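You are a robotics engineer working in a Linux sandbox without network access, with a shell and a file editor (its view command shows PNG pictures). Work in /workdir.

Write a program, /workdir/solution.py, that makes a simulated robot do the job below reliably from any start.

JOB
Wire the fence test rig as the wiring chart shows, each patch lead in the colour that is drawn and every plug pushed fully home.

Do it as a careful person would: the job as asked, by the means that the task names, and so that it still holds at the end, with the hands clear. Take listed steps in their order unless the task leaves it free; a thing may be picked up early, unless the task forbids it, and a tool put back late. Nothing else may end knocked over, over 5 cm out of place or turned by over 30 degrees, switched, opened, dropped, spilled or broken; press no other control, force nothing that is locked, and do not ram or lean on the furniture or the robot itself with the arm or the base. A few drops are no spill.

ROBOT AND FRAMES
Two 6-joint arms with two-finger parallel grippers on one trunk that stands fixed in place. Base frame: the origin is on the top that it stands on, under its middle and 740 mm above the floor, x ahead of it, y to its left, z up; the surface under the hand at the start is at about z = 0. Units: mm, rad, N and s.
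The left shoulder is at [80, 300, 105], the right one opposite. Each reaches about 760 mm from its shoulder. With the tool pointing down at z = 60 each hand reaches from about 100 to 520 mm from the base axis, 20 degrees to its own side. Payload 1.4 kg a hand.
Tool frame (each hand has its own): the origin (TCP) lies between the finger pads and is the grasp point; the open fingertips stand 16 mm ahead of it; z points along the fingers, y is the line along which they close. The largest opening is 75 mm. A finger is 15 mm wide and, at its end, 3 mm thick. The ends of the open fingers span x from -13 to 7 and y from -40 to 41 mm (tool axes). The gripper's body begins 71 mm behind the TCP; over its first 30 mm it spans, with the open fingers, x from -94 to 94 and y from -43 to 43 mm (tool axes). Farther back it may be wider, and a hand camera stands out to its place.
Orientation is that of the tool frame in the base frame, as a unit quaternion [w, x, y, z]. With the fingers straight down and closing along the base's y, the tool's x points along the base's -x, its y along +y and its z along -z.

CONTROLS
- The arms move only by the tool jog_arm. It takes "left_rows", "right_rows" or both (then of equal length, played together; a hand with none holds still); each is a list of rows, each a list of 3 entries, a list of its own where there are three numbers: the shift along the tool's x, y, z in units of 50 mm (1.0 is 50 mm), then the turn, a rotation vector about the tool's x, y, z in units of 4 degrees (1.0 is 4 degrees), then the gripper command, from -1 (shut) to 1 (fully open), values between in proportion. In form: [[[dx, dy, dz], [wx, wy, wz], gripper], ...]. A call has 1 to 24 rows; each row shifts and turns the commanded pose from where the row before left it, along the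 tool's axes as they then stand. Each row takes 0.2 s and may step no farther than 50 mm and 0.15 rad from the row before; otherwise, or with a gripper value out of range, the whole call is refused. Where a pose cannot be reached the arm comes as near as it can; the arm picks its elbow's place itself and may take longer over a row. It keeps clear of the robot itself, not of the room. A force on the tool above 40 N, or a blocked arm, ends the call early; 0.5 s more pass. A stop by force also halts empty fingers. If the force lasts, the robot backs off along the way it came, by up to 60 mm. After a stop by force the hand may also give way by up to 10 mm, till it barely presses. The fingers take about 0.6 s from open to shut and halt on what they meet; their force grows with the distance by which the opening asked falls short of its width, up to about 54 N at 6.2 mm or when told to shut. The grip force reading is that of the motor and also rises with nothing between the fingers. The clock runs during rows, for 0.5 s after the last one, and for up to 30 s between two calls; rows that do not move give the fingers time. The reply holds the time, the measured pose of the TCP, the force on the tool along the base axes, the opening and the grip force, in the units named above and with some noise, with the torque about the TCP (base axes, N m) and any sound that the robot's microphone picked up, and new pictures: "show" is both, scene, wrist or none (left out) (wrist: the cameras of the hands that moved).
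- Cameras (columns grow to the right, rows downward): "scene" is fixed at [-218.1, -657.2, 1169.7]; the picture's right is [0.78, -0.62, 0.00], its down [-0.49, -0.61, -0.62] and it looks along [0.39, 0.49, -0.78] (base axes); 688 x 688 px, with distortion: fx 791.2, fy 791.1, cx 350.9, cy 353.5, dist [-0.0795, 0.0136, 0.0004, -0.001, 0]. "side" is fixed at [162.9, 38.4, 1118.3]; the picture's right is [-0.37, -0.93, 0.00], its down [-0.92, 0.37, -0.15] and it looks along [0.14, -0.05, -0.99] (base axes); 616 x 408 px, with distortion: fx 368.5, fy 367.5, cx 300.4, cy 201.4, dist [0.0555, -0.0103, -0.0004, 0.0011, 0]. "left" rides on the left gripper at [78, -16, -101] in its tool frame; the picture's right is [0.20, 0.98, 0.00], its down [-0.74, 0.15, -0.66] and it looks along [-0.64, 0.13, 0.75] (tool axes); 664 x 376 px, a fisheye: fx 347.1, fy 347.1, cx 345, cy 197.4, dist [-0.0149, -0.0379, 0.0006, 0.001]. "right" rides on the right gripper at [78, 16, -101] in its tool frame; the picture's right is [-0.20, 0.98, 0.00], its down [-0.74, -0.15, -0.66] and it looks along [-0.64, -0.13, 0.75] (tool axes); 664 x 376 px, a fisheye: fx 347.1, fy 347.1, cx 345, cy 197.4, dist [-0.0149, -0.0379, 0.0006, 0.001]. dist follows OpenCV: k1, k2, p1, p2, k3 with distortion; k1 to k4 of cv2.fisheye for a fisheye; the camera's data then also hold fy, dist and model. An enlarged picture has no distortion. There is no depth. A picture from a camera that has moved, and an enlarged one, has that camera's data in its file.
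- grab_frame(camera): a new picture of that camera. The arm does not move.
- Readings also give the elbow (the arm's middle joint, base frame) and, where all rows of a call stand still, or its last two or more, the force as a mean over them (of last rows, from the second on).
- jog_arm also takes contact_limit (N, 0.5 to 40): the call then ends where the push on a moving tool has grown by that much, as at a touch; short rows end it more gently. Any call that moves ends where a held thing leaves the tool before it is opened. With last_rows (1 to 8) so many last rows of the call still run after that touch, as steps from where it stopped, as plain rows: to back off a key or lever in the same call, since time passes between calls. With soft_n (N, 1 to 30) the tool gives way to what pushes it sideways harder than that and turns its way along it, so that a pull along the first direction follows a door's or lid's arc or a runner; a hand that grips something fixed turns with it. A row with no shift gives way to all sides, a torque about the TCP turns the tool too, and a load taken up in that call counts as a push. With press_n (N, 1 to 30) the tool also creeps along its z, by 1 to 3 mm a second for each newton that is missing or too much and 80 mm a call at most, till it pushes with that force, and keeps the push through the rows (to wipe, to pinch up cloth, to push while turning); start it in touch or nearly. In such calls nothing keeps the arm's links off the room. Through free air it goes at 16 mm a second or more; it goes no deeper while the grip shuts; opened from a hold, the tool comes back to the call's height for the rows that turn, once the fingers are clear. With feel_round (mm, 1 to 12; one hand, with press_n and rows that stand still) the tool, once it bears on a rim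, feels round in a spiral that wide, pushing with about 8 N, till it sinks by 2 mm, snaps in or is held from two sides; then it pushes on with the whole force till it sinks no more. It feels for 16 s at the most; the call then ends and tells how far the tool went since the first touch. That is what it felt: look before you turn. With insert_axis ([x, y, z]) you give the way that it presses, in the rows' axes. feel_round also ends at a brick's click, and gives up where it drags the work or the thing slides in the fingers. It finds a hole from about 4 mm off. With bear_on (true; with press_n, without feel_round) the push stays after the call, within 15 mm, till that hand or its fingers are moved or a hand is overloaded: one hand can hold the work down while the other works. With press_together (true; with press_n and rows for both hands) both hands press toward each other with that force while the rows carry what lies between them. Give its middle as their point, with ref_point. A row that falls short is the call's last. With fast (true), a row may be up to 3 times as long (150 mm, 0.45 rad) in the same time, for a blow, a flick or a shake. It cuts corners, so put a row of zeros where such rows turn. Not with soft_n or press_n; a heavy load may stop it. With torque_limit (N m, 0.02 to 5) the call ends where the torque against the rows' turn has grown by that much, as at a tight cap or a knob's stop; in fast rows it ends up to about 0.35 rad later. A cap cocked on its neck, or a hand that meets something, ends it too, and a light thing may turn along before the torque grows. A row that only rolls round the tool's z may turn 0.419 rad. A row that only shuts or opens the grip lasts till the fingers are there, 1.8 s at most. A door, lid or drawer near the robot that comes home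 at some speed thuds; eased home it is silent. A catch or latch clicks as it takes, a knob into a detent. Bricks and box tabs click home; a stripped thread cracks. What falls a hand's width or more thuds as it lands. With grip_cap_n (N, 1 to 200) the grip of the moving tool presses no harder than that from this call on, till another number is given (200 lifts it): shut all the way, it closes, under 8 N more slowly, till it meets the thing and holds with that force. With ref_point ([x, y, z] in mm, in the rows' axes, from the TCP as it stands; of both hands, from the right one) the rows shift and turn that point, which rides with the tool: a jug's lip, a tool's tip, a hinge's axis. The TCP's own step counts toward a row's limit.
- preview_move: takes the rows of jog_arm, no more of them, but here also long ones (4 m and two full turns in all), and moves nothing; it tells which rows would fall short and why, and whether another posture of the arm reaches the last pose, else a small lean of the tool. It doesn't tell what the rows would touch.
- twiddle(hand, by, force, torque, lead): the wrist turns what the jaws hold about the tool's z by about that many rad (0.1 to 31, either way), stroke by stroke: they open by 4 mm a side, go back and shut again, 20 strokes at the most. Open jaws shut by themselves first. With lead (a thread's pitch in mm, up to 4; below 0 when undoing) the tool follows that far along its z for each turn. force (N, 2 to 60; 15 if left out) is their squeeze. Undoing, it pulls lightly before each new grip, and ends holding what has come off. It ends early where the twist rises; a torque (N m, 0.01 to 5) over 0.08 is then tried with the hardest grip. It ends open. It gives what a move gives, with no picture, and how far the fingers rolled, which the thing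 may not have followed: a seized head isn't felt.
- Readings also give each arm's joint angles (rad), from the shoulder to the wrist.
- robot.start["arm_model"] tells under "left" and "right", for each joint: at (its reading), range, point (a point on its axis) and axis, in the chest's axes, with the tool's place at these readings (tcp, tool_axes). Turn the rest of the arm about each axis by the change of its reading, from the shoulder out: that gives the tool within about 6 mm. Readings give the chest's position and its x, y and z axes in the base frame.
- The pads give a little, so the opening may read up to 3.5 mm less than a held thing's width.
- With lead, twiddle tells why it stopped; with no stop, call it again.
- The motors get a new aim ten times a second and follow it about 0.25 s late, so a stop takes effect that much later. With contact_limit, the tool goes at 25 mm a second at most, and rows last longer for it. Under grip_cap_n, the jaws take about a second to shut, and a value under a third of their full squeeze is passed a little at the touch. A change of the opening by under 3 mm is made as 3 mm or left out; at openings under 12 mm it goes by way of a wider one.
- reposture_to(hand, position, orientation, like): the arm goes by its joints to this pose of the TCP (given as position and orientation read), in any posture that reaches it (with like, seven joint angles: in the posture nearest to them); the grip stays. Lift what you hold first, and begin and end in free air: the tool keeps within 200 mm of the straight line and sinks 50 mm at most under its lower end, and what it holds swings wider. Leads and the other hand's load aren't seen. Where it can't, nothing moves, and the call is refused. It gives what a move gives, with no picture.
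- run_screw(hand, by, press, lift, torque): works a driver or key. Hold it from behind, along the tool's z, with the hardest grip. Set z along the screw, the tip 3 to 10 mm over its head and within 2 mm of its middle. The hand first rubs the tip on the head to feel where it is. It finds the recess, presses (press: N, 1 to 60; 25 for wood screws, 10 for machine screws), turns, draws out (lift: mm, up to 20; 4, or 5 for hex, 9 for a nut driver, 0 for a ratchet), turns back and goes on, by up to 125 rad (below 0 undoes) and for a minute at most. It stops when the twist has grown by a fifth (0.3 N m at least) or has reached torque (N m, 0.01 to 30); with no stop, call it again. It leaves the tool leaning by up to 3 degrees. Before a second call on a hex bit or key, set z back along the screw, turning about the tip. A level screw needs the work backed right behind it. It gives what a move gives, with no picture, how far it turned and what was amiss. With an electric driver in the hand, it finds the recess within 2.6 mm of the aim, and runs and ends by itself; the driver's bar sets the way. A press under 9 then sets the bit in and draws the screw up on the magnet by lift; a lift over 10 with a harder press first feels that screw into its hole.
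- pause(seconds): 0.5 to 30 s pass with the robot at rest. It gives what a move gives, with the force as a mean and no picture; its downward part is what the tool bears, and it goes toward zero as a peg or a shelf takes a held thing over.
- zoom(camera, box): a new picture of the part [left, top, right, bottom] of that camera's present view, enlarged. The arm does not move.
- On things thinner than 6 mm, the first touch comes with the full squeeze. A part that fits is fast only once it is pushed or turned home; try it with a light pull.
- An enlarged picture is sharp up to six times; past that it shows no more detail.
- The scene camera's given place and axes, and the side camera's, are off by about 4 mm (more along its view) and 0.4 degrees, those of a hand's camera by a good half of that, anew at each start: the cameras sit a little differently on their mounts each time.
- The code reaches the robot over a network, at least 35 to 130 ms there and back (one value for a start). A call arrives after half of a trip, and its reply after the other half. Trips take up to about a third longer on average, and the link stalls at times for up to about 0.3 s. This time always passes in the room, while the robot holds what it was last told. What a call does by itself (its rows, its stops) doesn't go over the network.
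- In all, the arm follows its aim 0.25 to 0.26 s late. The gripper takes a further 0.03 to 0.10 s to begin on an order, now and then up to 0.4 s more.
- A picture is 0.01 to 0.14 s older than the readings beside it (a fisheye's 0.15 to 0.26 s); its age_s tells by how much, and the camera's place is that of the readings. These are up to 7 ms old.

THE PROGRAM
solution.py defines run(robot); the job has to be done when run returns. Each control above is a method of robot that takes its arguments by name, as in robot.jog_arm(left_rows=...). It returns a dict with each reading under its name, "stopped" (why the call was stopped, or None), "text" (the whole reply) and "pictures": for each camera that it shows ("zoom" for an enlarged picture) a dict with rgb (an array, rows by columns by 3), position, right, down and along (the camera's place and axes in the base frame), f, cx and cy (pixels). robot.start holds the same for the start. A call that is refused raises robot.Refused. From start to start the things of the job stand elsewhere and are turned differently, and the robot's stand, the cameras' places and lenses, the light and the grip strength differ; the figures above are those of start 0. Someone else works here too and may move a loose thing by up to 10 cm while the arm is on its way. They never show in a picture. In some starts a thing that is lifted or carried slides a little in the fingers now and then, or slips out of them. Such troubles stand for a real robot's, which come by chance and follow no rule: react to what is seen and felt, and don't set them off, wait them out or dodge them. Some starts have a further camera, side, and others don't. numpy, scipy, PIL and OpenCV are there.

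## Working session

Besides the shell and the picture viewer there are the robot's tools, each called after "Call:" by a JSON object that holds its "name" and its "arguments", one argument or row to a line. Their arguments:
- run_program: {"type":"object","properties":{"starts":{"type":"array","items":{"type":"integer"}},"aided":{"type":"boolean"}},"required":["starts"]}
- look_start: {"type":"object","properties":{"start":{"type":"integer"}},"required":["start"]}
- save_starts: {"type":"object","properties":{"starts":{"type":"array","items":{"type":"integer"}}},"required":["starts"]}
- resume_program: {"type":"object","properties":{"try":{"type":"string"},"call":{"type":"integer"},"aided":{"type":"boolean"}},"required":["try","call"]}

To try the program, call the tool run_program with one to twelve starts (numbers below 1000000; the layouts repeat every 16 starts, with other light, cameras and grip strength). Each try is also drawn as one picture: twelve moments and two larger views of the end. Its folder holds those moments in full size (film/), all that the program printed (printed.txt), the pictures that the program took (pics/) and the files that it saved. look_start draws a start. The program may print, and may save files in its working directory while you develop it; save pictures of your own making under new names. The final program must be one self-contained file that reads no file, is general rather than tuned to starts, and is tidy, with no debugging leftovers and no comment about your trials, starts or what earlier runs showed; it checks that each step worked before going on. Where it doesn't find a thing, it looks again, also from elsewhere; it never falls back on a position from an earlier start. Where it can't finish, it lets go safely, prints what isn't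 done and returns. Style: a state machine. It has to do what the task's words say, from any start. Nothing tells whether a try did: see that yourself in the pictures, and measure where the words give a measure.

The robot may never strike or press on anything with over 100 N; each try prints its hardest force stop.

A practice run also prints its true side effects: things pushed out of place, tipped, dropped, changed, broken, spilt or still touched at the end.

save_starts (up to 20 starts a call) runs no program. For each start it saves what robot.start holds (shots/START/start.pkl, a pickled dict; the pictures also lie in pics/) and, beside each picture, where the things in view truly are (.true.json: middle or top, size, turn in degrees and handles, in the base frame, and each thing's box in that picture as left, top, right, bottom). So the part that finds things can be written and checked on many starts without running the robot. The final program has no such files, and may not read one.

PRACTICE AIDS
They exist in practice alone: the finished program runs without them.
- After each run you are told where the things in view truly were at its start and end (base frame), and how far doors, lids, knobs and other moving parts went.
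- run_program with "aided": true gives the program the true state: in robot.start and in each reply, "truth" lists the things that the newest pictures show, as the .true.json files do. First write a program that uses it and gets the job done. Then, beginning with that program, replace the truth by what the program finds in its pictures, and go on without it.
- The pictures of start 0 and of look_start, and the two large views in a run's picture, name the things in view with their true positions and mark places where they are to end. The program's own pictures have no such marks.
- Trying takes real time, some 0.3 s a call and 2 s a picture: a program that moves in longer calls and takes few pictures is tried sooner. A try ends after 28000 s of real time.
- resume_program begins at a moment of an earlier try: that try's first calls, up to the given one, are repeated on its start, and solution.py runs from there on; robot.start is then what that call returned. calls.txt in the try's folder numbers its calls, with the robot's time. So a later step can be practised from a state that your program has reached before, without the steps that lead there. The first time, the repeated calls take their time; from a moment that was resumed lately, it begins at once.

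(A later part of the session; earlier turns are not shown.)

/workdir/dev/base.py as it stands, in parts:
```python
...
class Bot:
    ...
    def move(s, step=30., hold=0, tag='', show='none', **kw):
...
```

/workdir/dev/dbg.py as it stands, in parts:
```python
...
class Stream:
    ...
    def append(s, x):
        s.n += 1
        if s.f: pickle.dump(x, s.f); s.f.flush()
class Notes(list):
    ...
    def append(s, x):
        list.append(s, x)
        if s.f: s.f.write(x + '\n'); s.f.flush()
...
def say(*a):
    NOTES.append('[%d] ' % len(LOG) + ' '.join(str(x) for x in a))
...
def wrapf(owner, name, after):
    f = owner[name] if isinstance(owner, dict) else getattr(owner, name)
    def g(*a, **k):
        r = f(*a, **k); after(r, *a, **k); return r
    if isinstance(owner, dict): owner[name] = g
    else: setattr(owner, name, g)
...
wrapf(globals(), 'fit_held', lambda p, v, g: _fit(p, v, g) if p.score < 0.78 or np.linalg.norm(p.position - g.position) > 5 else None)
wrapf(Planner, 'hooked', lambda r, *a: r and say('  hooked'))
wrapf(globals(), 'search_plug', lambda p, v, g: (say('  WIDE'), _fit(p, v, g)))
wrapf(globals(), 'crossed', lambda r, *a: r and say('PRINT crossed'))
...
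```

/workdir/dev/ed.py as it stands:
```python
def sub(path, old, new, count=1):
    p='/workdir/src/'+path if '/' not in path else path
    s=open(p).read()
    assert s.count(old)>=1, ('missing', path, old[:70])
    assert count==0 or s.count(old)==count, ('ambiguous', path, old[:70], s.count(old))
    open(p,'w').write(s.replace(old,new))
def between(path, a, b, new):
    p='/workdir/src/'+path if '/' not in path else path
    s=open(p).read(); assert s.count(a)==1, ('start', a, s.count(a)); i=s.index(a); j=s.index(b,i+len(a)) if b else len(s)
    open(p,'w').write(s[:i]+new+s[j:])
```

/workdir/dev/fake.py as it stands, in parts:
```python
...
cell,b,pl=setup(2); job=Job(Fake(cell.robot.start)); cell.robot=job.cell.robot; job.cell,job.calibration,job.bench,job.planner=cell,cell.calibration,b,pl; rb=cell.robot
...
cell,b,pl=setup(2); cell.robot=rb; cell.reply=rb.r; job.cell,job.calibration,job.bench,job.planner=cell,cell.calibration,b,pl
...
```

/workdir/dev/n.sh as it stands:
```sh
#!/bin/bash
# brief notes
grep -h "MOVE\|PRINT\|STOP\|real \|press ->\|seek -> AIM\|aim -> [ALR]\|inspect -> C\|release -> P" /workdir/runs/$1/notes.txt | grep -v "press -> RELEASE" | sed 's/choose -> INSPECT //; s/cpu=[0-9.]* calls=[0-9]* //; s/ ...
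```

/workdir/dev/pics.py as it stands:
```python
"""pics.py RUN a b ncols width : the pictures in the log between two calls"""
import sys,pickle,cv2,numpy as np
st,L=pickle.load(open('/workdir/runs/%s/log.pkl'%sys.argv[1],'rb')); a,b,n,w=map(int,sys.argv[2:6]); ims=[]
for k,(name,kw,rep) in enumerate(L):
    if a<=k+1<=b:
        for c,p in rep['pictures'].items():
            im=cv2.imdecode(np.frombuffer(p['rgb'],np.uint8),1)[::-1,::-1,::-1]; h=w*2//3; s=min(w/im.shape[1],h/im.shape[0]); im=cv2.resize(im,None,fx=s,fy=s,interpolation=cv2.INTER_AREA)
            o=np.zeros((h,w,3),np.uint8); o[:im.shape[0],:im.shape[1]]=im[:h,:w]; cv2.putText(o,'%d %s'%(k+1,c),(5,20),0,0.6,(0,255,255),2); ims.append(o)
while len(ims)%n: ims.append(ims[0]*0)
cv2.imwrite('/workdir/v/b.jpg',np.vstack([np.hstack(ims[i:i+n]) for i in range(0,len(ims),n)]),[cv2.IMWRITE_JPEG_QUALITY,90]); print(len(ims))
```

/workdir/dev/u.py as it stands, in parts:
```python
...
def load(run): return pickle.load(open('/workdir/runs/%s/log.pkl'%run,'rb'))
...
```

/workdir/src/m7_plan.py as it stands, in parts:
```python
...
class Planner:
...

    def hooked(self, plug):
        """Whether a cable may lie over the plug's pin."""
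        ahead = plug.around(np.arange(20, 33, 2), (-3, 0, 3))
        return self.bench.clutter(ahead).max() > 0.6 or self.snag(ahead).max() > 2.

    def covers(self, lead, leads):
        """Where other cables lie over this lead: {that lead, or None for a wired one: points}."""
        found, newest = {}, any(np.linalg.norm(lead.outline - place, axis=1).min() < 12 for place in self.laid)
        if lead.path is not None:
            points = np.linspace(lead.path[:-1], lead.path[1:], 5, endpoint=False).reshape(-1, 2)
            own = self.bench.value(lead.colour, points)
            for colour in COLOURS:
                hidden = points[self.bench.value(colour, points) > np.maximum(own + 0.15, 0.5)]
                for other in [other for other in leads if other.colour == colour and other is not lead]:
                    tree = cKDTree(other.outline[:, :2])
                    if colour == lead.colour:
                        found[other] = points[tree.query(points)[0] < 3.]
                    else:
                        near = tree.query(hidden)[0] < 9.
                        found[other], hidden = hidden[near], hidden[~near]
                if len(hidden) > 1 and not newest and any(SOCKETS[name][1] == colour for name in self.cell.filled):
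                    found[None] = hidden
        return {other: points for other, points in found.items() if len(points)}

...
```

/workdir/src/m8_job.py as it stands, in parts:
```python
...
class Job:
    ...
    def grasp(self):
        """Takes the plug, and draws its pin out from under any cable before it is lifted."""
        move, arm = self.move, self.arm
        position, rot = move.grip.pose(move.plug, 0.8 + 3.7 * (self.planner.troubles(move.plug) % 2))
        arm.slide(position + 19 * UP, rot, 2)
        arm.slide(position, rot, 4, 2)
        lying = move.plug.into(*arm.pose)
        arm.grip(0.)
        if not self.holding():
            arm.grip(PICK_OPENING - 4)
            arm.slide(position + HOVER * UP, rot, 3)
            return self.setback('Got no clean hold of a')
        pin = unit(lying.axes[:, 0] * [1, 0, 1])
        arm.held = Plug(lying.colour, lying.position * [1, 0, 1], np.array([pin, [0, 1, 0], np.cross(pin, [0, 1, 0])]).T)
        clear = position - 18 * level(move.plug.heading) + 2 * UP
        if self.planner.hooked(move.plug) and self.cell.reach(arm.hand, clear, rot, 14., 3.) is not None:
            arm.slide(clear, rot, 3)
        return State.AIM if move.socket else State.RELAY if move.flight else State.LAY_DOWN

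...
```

View /workdir/v/a.jpg

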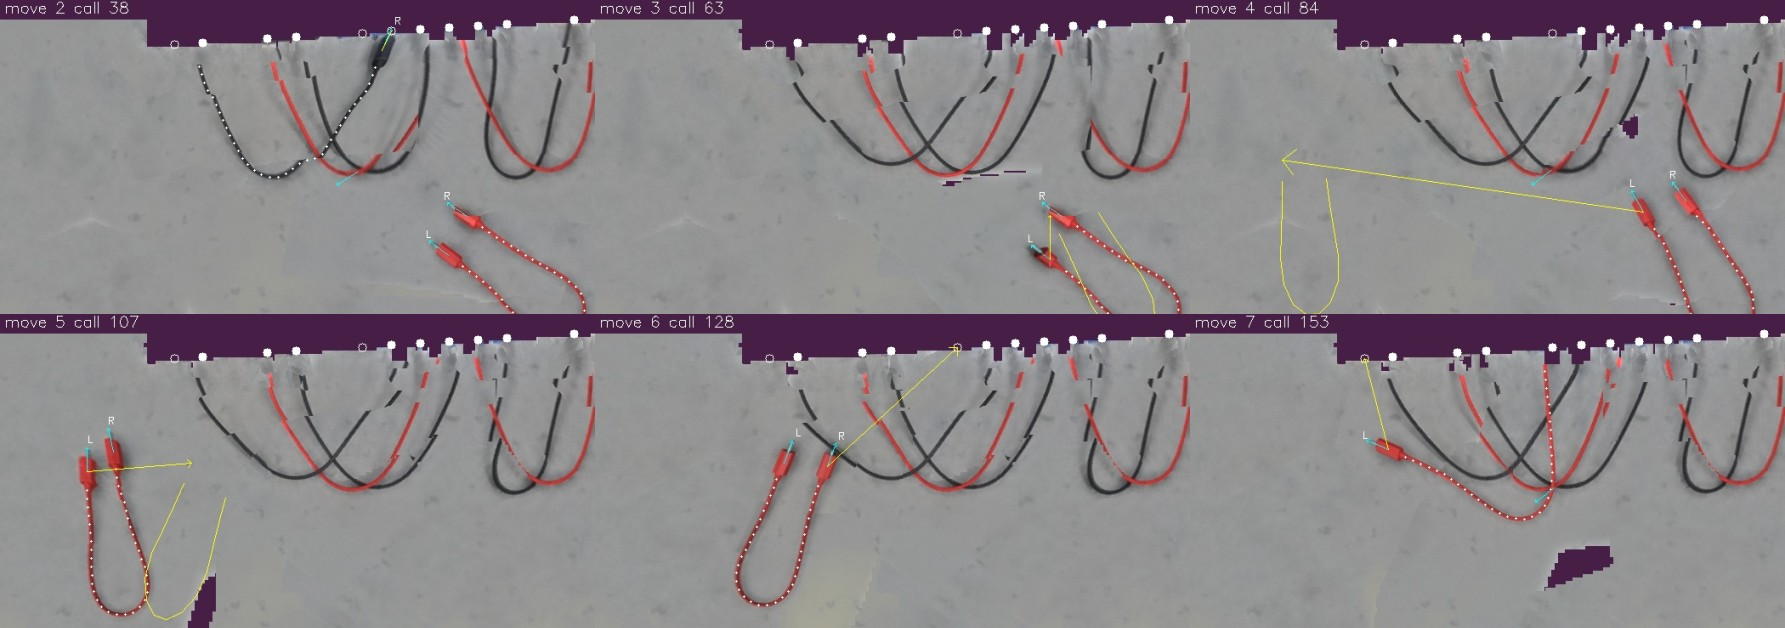

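```bash
cd /workdir && cat > /tmp/e5.py <<'EOF'
exec(open('/workdir/dev/ed.py').read())
between('m7_plan.py',"    def hooked(","    def covers(","")
sub('m8_job.py',"if self.planner.hooked(move.plug) and self.cell.reach","if self.cell.reach")
sub('/workdir/dev/dbg.py',"wrapf(Planner, 'hooked', lambda r, *a: r and say('  hooked'))\n","")
EOF
python /tmp/e5.py; bash dev/mk.sh; OMP_NUM_THREADS=1 python dev/fake.py 2>&1 | tail -12; rm -rf src_v22; cp -r src src_v22
```

```text
2429 solution.py
State.SURVEY [ 597.02 -525.34    6.9 ] [ 597.02 -525.34    6.9 ]
State.AIM State.SURVEY [390.6  -94.63   6.9 ] [422.7  -73.73   6.99]
State.AIM State.LAY_DOWN State.SURVEY [384.38 273.73   6.9 ] [383.08 273.89   7.56]
Lost hold of a black plug
State.AIM State.LAY_DOWN State.SURVEY None
State.SURVEY
Plug(colour='', position=array([409.46, 231.12,   6.9 ]), axes=array([[ 0.7 , -0.71,  0.  ],
       [ 0.71,  0.7 ,  0.  ],
       [ 0.  ,  0.  ,  1.  ]]), score=0.0)
[('red', ['Plug', 'Plug']), ('red', ['Plug', 'Plug'])]
Not wired: SOLAR + to PV + (red); SOLAR - to PV - (black); BATTERY + to BAT + (red); BATTERY - to BAT - (black); OUT + to ENERGISER + (red); OUT - to ENERGISER - (black); ENERGISER EARTH to METER EARTH (green); ENERGISER FENCE to METER FENCE (yellow)
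State.DONE
```

Call:
{"name": "run_program", "arguments": {
  "starts": [19,22,24,27,29,30,31,16]
}}

```text
start 19: the program ran to its end; ended at 1501 s after 643 calls; force stops 0; side effects: none; picture: runs/022_start19/film.png
truly, at the start (base frame, mm): red patch lead middle [259.0, 262.0, 3.0]; red plug middle [361.0, 303.0, 7.0], turned -81.0 degrees; red plug middle [369.0, 254.0, 7.0], turned -84.0 degrees; black patch lead middle [384.0, 388.0, 3.0]; black plug middle [456.0, 471.0, 7.0], turned -54.0 degrees; black plug middle [485.0, 430.0, 7.0], turned -54.0 degrees; red patch lead middle [321.0, 67.0, 4.0]; red plug middle [429.0, 86.0, 7.0], turned -90.0 degrees; red plug middle [429.0, 36.0, 7.0], turned -90.0 degrees; black patch lead middle [267.0, 187.0, 3.0]; black plug middle [376.0, 204.0, 7.0], turned -97.0 degrees; black plug middle [371.0, 154.0, 7.0], turned -94.0 degrees; red patch lead middle [179.0, -144.0, 3.0]; red plug middle [289.0, -132.0, 7.0], turned -97.0 degrees; red plug middle [283.0, -182.0, 7.0], turned -97.0 degrees; black patch lead middle [227.0, 63.0, 3.0]
truly, at the end (base frame, mm): red patch lead middle [366.0, 161.0, 18.0]; red plug middle [464.0, 252.0, 35.0], turned -90.0 degrees; red plug middle [464.0, 72.0, 35.0], turned -90.0 degrees; black patch lead middle [372.0, 217.0, 19.0]; black plug middle [464.0, 328.0, 35.0], turned -90.0 degrees; black plug middle [464.0, 106.0, 35.0], turned -90.0 degrees; red patch lead middle [372.0, 250.0, 20.0]; red plug middle [464.0, 362.0, 35.0], turned -90.0 degrees; red plug middle [464.0, 140.0, 35.0], turned -90.0 degrees; black patch lead middle [366.0, 127.0, 18.0]; black plug middle [464.0, 218.0, 35.0], turned -90.0 degrees; black plug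 middle [464.0, 38.0, 35.0], turned -90.0 degrees; red patch lead middle [362.0, -69.0, 18.0]; red plug middle [464.0, 4.0, 35.0], turned -90.0 degrees; red plug middle [464.0, -143.0, 35.0], turned -90.0 degrees; black patch lead middle [358.0, -66.0, 19.0]
[643] The rig is wired as the chart shows.

start 22: the program ran to its end; ended at 1388 s after 632 calls; force stops 0; side effects: none; picture: runs/022_start22/film.png
truly, at the start (base frame, mm): red patch lead middle [312.0, 269.0, 3.0]; red plug middle [423.0, 277.0, 7.0], turned -100.0 degrees; red plug middle [414.0, 228.0, 7.0], turned -100.0 degrees; black patch lead middle [318.0, 350.0, 3.0]; black plug middle [419.0, 395.0, 7.0], turned -79.0 degrees; black plug middle [428.0, 346.0, 7.0], turned -79.0 degrees; red patch lead middle [273.0, 16.0, 3.0]; red plug middle [380.0, 45.0, 7.0], turned -88.0 degrees; red plug middle [381.0, -5.0, 7.0], turned -88.0 degrees; black patch lead middle [233.0, 116.0, 3.0]; black plug middle [343.0, 129.0, 7.0], turned -96.0 degrees; black plug middle [337.0, 80.0, 7.0], turned -96.0 degrees; red patch lead middle [250.0, -258.0, 4.0]; red plug middle [360.0, -260.0, 8.0], turned -103.0 degrees; red plug middle [349.0, -309.0, 7.0], turned -104.0 degrees; black patch lead middle [303.0, -99.0, 3.0]
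truly, at the end (base frame, mm): red patch lead middle [366.0, 112.0, 19.0]; red plug middle [464.0, 202.0, 35.0], turned -90.0 degrees; red plug middle [464.0, 22.0, 35.0], turned -90.0 degrees; black patch lead middle [372.0, 167.0, 20.0]; black plug middle [464.0, 278.0, 35.0], turned -90.0 degrees; black plug middle [464.0, 56.0, 35.0], turned -90.0 degrees; red patch lead middle [372.0, 200.0, 21.0]; red plug middle [464.0, 312.0, 35.0], turned -90.0 degrees; red plug middle [464.0, 90.0, 35.0], turned -90.0 degrees; black patch lead middle [366.0, 77.0, 18.0]; black plug middle [464.0, 168.0, 35.0], turned -90.0 degrees; black plug middle [464.0, -12.0, 35.0], turned -90.0 degrees; red patch lead middle [361.0, -119.0, 21.0]; red plug middle [464.0, -46.0, 35.0], turned -90.0 degrees; red plug middle [464.0, -193.0, 35.0], turned -90.0 degrees; black patch lead middle [358.0, -117.0, 18.0]
[632] The rig is wired as the chart shows.

start 24: the program ran to its end; ended at 1477 s after 661 calls; force stops 0; side effects: none; picture: runs/022_start24/film.png
truly, at the start (base frame, mm): red patch lead middle [212.0, 242.0, 3.0]; red plug middle [323.0, 238.0, 7.0], turned -106.0 degrees; red plug middle [309.0, 190.0, 7.0], turned -106.0 degrees; black patch lead middle [323.0, 453.0, 3.0]; black plug middle [431.0, 433.0, 7.0], turned -113.0 degrees; black plug middle [411.0, 387.0, 7.0], turned -113.0 degrees; red patch lead middle [269.0, 98.0, 4.0]; red plug middle [381.0, 102.0, 7.0], turned -99.0 degrees; red plug middle [369.0, 64.0, 7.0], turned -96.0 degrees; black patch lead middle [309.0, 214.0, 6.0]; black plug middle [411.0, 244.0, 7.0], turned -82.0 degrees; black plug middle [419.0, 195.0, 7.0], turned -82.0 degrees; red patch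 lead middle [265.0, -213.0, 3.0]; red plug middle [373.0, -187.0, 7.0], turned -90.0 degrees; red plug middle [373.0, -237.0, 7.0], turned -90.0 degrees; black patch lead middle [258.0, 39.0, 4.0]
truly, at the end (base frame, mm): red patch lead middle [366.0, 161.0, 18.0]; red plug middle [464.0, 252.0, 35.0], turned -90.0 degrees; red plug middle [464.0, 72.0, 35.0], turned -90.0 degrees; black patch lead middle [372.0, 217.0, 20.0]; black plug middle [464.0, 328.0, 35.0], turned -90.0 degrees; black plug middle [464.0, 106.0, 35.0], turned -90.0 degrees; red patch lead middle [372.0, 250.0, 20.0]; red plug middle [464.0, 362.0, 35.0], turned -90.0 degrees; red plug middle [464.0, 140.0, 35.0], turned -90.0 degrees; black patch lead middle [368.0, 134.0, 17.0]; black plug middle [464.0, 218.0, 35.0], turned -90.0 degrees; black plug middle [464.0, 38.0, 35.0], turned -90.0 degrees; red patch lead middle [361.0, -68.0, 20.0]; red plug middle [464.0, 4.0, 35.0], turned -90.0 degrees; red plug middle [464.0, -143.0, 35.0], turned -90.0 degrees; black patch lead middle [359.0, -68.0, 18.0]
[661] The rig is wired as the chart shows.

start 27: the program ran to its end; ended at 1453 s after 651 calls; force stops 0; side effects: none; picture: runs/022_start27/film.png
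truly, at the start (base frame, mm): red patch lead middle [249.0, 120.0, 6.0]; red plug middle [357.0, 144.0, 7.0], turned -87.0 degrees; red plug middle [354.0, 118.0, 7.0], turned -76.0 degrees; black patch lead middle [253.0, 185.0, 3.0]; black plug middle [342.0, 250.0, 7.0], turned -67.0 degrees; black plug middle [361.0, 204.0, 7.0], turned -68.0 degrees; red patch lead middle [301.0, -88.0, 3.0]; red plug middle [408.0, -60.0, 7.0], turned -89.0 degrees; red plug middle [409.0, -110.0, 7.0], turned -89.0 degrees; black patch lead middle [233.0, 52.0, 4.0]; black plug middle [341.0, 54.0, 7.0], turned -104.0 degrees; black plug middle [335.0, 4.0, 8.0], turned -101.0 degrees; red patch lead middle [308.0, -372.0, 3.0]; red plug middle [418.0, -367.0, 7.0], turned -99.0 degrees; red plug middle [409.0, -415.0, 7.0], turned -100.0 degrees; black patch lead middle [276.0, -163.0, 3.0]
truly, at the end (base frame, mm): red patch lead middle [372.0, 100.0, 21.0]; red plug middle [464.0, 212.0, 35.0], turned -90.0 degrees; red plug middle [464.0, -10.0, 35.0], turned -90.0 degrees; black patch lead middle [367.0, -17.0, 17.0]; black plug middle [464.0, 68.0, 35.0], turned -90.0 degrees; black plug middle [464.0, -112.0, 35.0], turned -90.0 degrees; red patch lead middle [361.0, -220.0, 20.0]; red plug middle [464.0, -146.0, 35.0], turned -90.0 degrees; red plug middle [464.0, -293.0, 35.0], turned -90.0 degrees; black patch lead middle [372.0, 67.0, 21.0]; black plug middle [464.0, 178.0, 35.0], turned -89.0 degrees; black plug middle [464.0, -44.0, 35.0], turned -90.0 degrees; red patch lead middle [366.0, 11.0, 18.0]; red plug middle [464.0, 102.0, 35.0], turned -90.0 degrees; red plug middle [464.0, -78.0, 35.0], turned -90.0 degrees; black patch lead middle [358.0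, -219.0, 17.0]
[651] The rig is wired as the chart shows.

start 29: the program ran to its end; ended at 1858 s after 790 calls; force stops 0; side effects: none; picture: runs/022_start29/film.png
truly, at the start (base frame, mm): red patch lead middle [135.0, 83.0, 3.0]; red plug middle [245.0, 94.0, 8.0], turned -98.0 degrees; red plug middle [238.0, 39.0, 7.0], turned -101.0 degrees; black patch lead middle [189.0, 196.0, 3.0]; black plug middle [265.0, 275.0, 7.0], turned -57.0 degrees; black plug middle [292.0, 233.0, 7.0], turned -57.0 degrees; red patch lead middle [204.0, -44.0, 3.0]; red plug middle [314.0, -32.0, 7.0], turned -97.0 degrees; red plug middle [307.0, -82.0, 7.0], turned -97.0 degrees; black patch lead middle [255.0, 79.0, 3.0]; black plug middle [365.0, 69.0, 7.0], turned -108.0 degrees; black plug middle [349.0, 21.0, 7.0], turned -109.0 degrees; red patch lead middle [251.0, -332.0, 4.0]; red plug middle [360.0, -350.0, 7.0], turned -112.0 degrees; red plug middle [342.0, -396.0, 7.0], turned -112.0 degrees; black patch lead middle [222.0, -171.0, 3.0]
truly, at the end (base frame, mm): red patch lead middle [311.0, -218.0, 20.0]; red plug middle [414.0, -146.0, 35.0], turned -90.0 degrees; red plug middle [414.0, -293.0, 35.0], turned -91.0 degrees; black patch lead middle [322.0, 67.0, 21.0]; black plug middle [414.0, 178.0, 35.0], turned -90.0 degrees; black plug middle [414.0, -44.0, 35.0], turned -90.0 degrees; red patch lead middle [322.0, 101.0, 22.0]; red plug middle [414.0, 212.0, 35.0], turned -90.0 degrees; red plug middle [414.0, -10.0, 35.0], turned -90.0 degrees; black patch lead middle [316.0, -22.0, 18.0]; black plug middle [414.0, 68.0, 35.0], turned -90.0 degrees; black plug middle [414.0, -112.0, 35.0], turned -90.0 degrees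; red patch lead middle [315.0, 12.0, 21.0]; red plug middle [414.0, -78.0, 35.0], turned 90.0 degrees; black patch lead middle [318.0, -226.0, 18.0]; black plug middle [414.0, -180.0, 35.0], turned -90.0 degrees
[655] Could not make out a red plug
[790] The rig is wired as the chart shows.

start 30: the program ran to its end; ended at 1453 s after 676 calls; force stops 0; side effects: none; picture: runs/022_start30/film.png
truly, at the start (base frame, mm): red patch lead middle [215.0, 280.0, 3.0]; red plug middle [317.0, 322.0, 7.0], turned -81.0 degrees; red plug middle [325.0, 273.0, 7.0], turned -81.0 degrees; black patch lead middle [225.0, 409.0, 3.0]; black plug middle [332.0, 434.0, 7.0], turned -90.0 degrees; black plug middle [332.0, 384.0, 7.0], turned -90.0 degrees; red patch lead middle [254.0, 121.0, 3.0]; red plug middle [371.0, 118.0, 7.0], turned -104.0 degrees; red plug middle [345.0, 70.0, 7.0], turned -101.0 degrees; black patch lead middle [245.0, 144.0, 6.0]; black plug middle [337.0, 209.0, 7.0], turned -69.0 degrees; black plug middle [352.0, 161.0, 8.0], turned -68.0 degrees; red patch lead middle [269.0, -243.0, 3.0]; red plug middle [366.0, -189.0, 7.0], turned -74.0 degrees; red plug middle [380.0, -237.0, 7.0], turned -74.0 degrees; black patch lead middle [202.0, -1.0, 3.0]
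truly, at the end (base frame, mm): red patch lead middle [322.0, 250.0, 21.0]; red plug middle [414.0, 362.0, 35.0], turned -90.0 degrees; red plug middle [414.0, 140.0, 35.0], turned -90.0 degrees; black patch lead middle [315.0, 128.0, 19.0]; black plug middle [414.0, 218.0, 35.0], turned -90.0 degrees; black plug middle [414.0, 38.0, 35.0], turned -90.0 degrees; red patch lead middle [316.0, 161.0, 17.0]; red plug middle [414.0, 252.0, 35.0], turned -90.0 degrees; red plug middle [414.0, 72.0, 35.0], turned -90.0 degrees; black patch lead middle [364.0, 187.0, 58.0]; black plug middle [414.0, 328.0, 35.0], turned -89.0 degrees; black plug middle [414.0, 106.0, 35.0], turned -90.0 degrees; red patch lead middle [311.0, -69.0, 20.0]; red plug middle [414.0, 4.0, 35.0], turned -90.0 degrees; red plug middle [414.0, -143.0, 35.0], turned -90.0 degrees; black patch lead middle [308.0, -68.0, 18.0]
[676] The rig is wired as the chart shows.

start 31: the program ran to its end; ended at 1717 s after 748 calls; force stops 0; side effects: none; picture: runs/022_start31/film.png
truly, at the start (base frame, mm): red patch lead middle [250.0, 180.0, 3.0]; red plug middle [359.0, 195.0, 7.0], turned -96.0 degrees; red plug middle [354.0, 145.0, 7.0], turned -96.0 degrees; black patch lead middle [276.0, 338.0, 3.0]; black plug middle [386.0, 326.0, 7.0], turned -109.0 degrees; black plug middle [370.0, 279.0, 7.0], turned -109.0 degrees; red patch lead middle [305.0, -11.0, 3.0]; red plug middle [416.0, -7.0, 7.0], turned -101.0 degrees; red plug middle [406.0, -56.0, 7.0], turned -101.0 degrees; black patch lead middle [286.0, 69.0, 3.0]; black plug middle [395.0, 86.0, 7.0], turned -95.0 degrees; black plug middle [391.0, 36.0, 7.0], turned -95.0 degrees; red patch lead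 middle [248.0, -310.0, 3.0]; red plug middle [356.0, -287.0, 7.0], turned -91.0 degrees; red plug middle [355.0, -337.0, 7.0], turned -91.0 degrees; black patch lead middle [313.0, -175.0, 4.0]
truly, at the end (base frame, mm): red patch lead middle [373.0, 151.0, 18.0]; red plug middle [464.0, 262.0, 35.0], turned -90.0 degrees; red plug middle [464.0, 40.0, 35.0], turned -90.0 degrees; black patch lead middle [365.0, 28.0, 19.0]; black plug middle [464.0, 118.0, 35.0], turned -90.0 degrees; black plug middle [464.0, -62.0, 35.0], turned -90.0 degrees; red patch lead middle [366.0, 62.0, 18.0]; red plug middle [464.0, 152.0, 35.0], turned -90.0 degrees; red plug middle [464.0, -28.0, 35.0], turned -90.0 degrees; black patch lead middle [373.0, 117.0, 19.0]; black plug middle [464.0, 228.0, 35.0], turned -90.0 degrees; black plug middle [464.0, 6.0, 35.0], turned -90.0 degrees; red patch lead middle [361.0, -170.0, 20.0]; red plug middle [464.0, -96.0, 35.0], turned -90.0 degrees; red plug middle [464.0, -243.0, 35.0], turned -90.0 degrees; black patch lead middle [359.0, -174.0, 17.0]
[402] Got no clean hold of a yellow plug
[748] The rig is wired as the chart shows.

start 16: the program ran to its end; ended at 1605 s after 699 calls; force stops 0; side effects: none; picture: runs/022_start16/film.png
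truly, at the start (base frame, mm): red patch lead middle [206.0, 272.0, 3.0]; red plug middle [314.0, 252.0, 7.0], turned -114.0 degrees; red plug middle [294.0, 207.0, 7.0], turned -114.0 degrees; black patch lead middle [282.0, 417.0, 3.0]; black plug middle [393.0, 415.0, 7.0], turned -104.0 degrees; black plug middle [380.0, 366.0, 7.0], turned -104.0 degrees; red patch lead middle [230.0, -12.0, 5.0]; red plug middle [322.0, 47.0, 7.0], turned -68.0 degrees; red plug middle [339.0, 4.0, 7.0], turned -73.0 degrees; black patch lead middle [270.0, 125.0, 3.0]; black plug middle [370.0, 172.0, 7.0], turned -78.0 degrees; black plug middle [381.0, 124.0, 7.0], turned -78.0 degrees; red patch lead middle [252.0, -293.0, 6.0]; red plug middle [349.0, -243.0, 7.0], turned -74.0 degrees; red plug middle [362.0, -284.0, 8.0], turned -77.0 degrees; black patch lead middle [247.0, -49.0, 3.0]
truly, at the end (base frame, mm): red patch lead middle [323.0, 200.0, 18.0]; red plug middle [414.0, 312.0, 35.0], turned -90.0 degrees; red plug middle [414.0, 90.0, 35.0], turned -90.0 degrees; black patch lead middle [322.0, 167.0, 19.0]; black plug middle [414.0, 278.0, 35.0], turned -90.0 degrees; black plug middle [414.0, 56.0, 35.0], turned -90.0 degrees; red patch lead middle [316.0, 113.0, 18.0]; red plug middle [414.0, 202.0, 35.0], turned -90.0 degrees; red plug middle [414.0, 22.0, 35.0], turned -90.0 degrees; black patch lead middle [315.0, 78.0, 19.0]; black plug middle [414.0, 168.0, 35.0], turned -90.0 degrees; black plug middle [414.0, -12.0, 35.0], turned -89.0 degrees; red patch lead middle [311.0, -121.0, 20.0]; red plug middle [414.0, -46.0, 35.0], turned -90.0 degrees; red plug middle [414.0, -193.0, 35.0], turned -91.0 degrees; black patch lead middle [308.0,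 -120.0, 17.0]
[699] The rig is wired as the chart shows.
```

```bash
cd /workdir; ls runs/022_start29 | grep -v "^fit_\|^top_"; ls runs/022_start29/film; for s in 19 22 24 27 29 30 31 16; do echo "== $s: moves $(grep -c MOVE runs/022_start$s/notes.txt) snaps $(grep -c 'heard.*snap' runs/022_start$s/notes.txt) pops $(grep -c 'heard.*pop' runs/022_start$s/notes.txt) thud $(grep -c 'heard.*thud' runs/022_start$s/notes.txt)"; bash dev/n.sh 022_start$s | grep -v MOVE; done
```

```text
calls.txt
film
film.png
log.stream
notes.txt
pics
printed.txt
solution.py
00_0s.png
01_52s.png
02_97s.png
03_175s.png
04_280s.png
05_448s.png
06_629s.png
07_877s.png
08_1095s.png
09_1360s.png
10_1589s.png
11_1858s.png
== 19: moves 25 snaps 16 pops 0 thud 0
[88] inspect -> CHOOSE t=210 
[469] aim -> AIM t=1127 tip [-12.3   3.3  -6. ]
[480] release -> PRESS t=1148 
[643] PRINT The rig is wired as the chart shows.
[643] real 2560 s, cpu 250 s, 405 MB
== 22: moves 24 snaps 16 pops 0 thud 0
[632] PRINT The rig is wired as the chart shows.
[632] real 2533 s, cpu 211 s, 370 MB
== 24: moves 26 snaps 16 pops 0 thud 1
[264] press -> AIM t=610 
[576] inspect -> CHOOSE t=1296 
[580] inspect -> CHOOSE t=1311 
[661] PRINT The rig is wired as the chart shows.
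[661] real 2608 s, cpu 241 s, 365 MB
== 27: moves 24 snaps 16 pops 0 thud 0
[470] aim -> AIM t=1081 tip [-11.9   6.5  -8.6]
[478] seek -> AIM t=1096 tip [-13.3   3.7 -13.8]
[482] aim -> AIM t=1101 tip [-10.3  -0.5   5.4]
[651] PRINT The rig is wired as the chart shows.
[651] real 2561 s, cpu 236 s, 373 MB
== 29: moves 32 snaps 16 pops 0 thud 0
[642] aim -> LAY_DOWN t=1523 tip [-95.9 123.5 -26.6]
[655] PRINT Could not make out a red plug
[665] PRINT crossed
[665] inspect -> CHOOSE t=1576 
[790] PRINT The rig is wired as the chart shows.
[790] real 3108 s, cpu 269 s, 366 MB
== 30: moves 26 snaps 15 pops 0 thud 0
[289] press -> AIM t=636 
[583] aim -> LAY_DOWN t=1268 tip [-98.4 149.4 -27.4]
[621] aim -> AIM t=1350 tip [-8.   3.3 -6.3]
[676] PRINT The rig is wired as the chart shows.
[676] real 2710 s, cpu 204 s, 380 MB
== 31: moves 29 snaps 16 pops 0 thud 0
[281] inspect -> CHOOSE t=654 
[402] PRINT Got no clean hold of a yellow plug
[544] seek -> AIM t=1286 tip [-13.3   3.1  -2.9]
[748] PRINT The rig is wired as the chart shows.
[748] real 2998 s, cpu 273 s, 396 MB
== 16: moves 26 snaps 16 pops 0 thud 0
[699] PRINT The rig is wired as the chart shows.
[699] real 2702 s, cpu 233 s, 386 MB
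```

View /workdir/runs/022_start29/film.png

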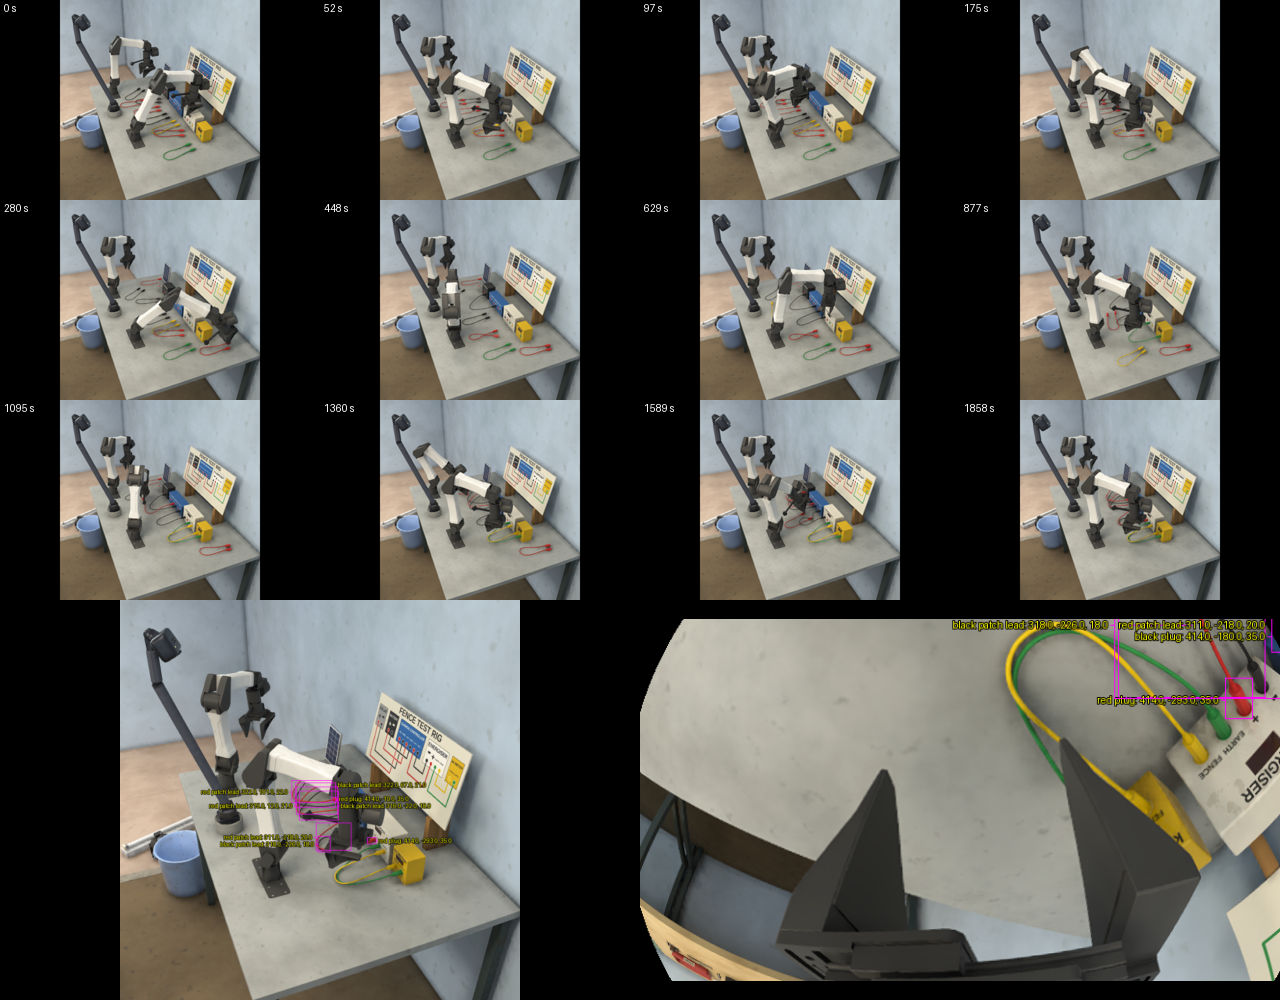

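```bash
cd /workdir && cat > dev/lg.py <<'EOF'
import os,pickle
def read_log(run):
    path = '/workdir/runs/%s/log' % run
    if os.path.exists(path + '.pkl'): return pickle.load(open(path + '.pkl', 'rb'))
    out, f = [], open(path + '.stream', 'rb')
    try:
        while True: out.append(pickle.load(f))
    except (EOFError, pickle.UnpicklingError): return out[0], out[1:]
EOF
sed -i "s#^st,L=pickle.load(open('/workdir/runs/%s/log.pkl'%sys.argv\[1\],'rb'));#from lg import read_log\nst,L=read_log(sys.argv[1]);#" dev/pics.py
ls runs/022_start30/pics | tail -20 | tr '\n' ' '; ls runs/022_start30/pics | wc -l
cat > dev/fin.py <<'EOF'
"""fin.py RUN... : last 8 zoom pictures of each try"""
import sys,glob,cv2,numpy as np
rows=[]
for run in sys.argv[1:]:
    fs=sorted(glob.glob('/workdir/runs/%s/pics/*zoom*.png'%run),key=lambda f:int(f.split('/')[-1].split('_')[0]))[-8:]
    ims=[cv2.resize(cv2.imread(f)[::-1,::-1],(230,230),interpolation=cv2.INTER_AREA) for f in fs]
    r=np.hstack(ims); cv2.putText(r,run,(3,222),0,0.5,(0,255,255),1); rows.append(r)
cv2.imwrite('/workdir/v/b.jpg',np.vstack(rows),[cv2.IMWRITE_JPEG_QUALITY,90])
EOF
python dev/fin.py 022_start{19,22,24,27,29,30,31,16}; grep -n "heard\|release ->" runs/022_start30/notes.txt | cut -c1-60 | tr '\n' ';'
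```

```text
710_zoom.json 710_zoom.png 717_zoom.json 717_zoom.png 720_zoom.json 720_zoom.png 722_zoom.json 722_zoom.png 724_zoom.json 724_zoom.png 726_zoom.json 726_zoom.png 729_zoom.json 729_zoom.png 731_zoom.json 731_zoom.png 733_zoom.json 733_zoom.png 735_zoom.json 735_zoom.png 330
34:[104] heard snap;40:[107] release -> SURVEY t=234 cpu=0.5 calls=3 ;59:[127] heard snap;65:[130] release -> SURVEY t=287 cpu=0.5 calls=3 ;95:[171] heard snap;101:[174] release -> SURVEY t=398 cpu=0.5 calls=3 ;120:[194] heard snap;126:[197] release -> SURVEY t=450 cpu=0.5 calls=3 ;143:[217] heard snap;149:[220] release -> SURVEY t=495 cpu=0.5 calls=3 ;166:[240] heard snap;172:[243] release -> SURVEY t=542 cpu=0.5 calls=3 ;189:[263] heard snap;195:[266] release -> SURVEY t=588 cpu=0.5 calls=3 ;222:[297] heard snap;228:[300] release -> SURVEY t=655 cpu=0.4 calls=3 ;272:[358] heard snap;278:[361] release -> SURVEY t=793 cpu=0.5 calls=3 ;302:[388] release -> SURVEY t=850 cpu=0.5 calls=3 ;333:[430] heard snap;339:[433] release -> SURVEY t=947 cpu=0.5 calls=3 ;356:[453] heard snap;362:[456] release -> SURVEY t=993 cpu=0.5 calls=3 ;407:[520] heard snap;413:[523] release -> SURVEY t=1143 cpu=0.4 calls=3 ;430:[545] heard snap;436:[548] release -> SURVEY t=1193 cpu=0.4 calls=3 ;501:[629] heard snap;507:[632] release -> SURVEY t=1369 cpu=0.6 calls=3 ;525:[655] heard snap;531:[658] release -> CHOOSE t=1424 cpu=0.4 calls=3 ;
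```

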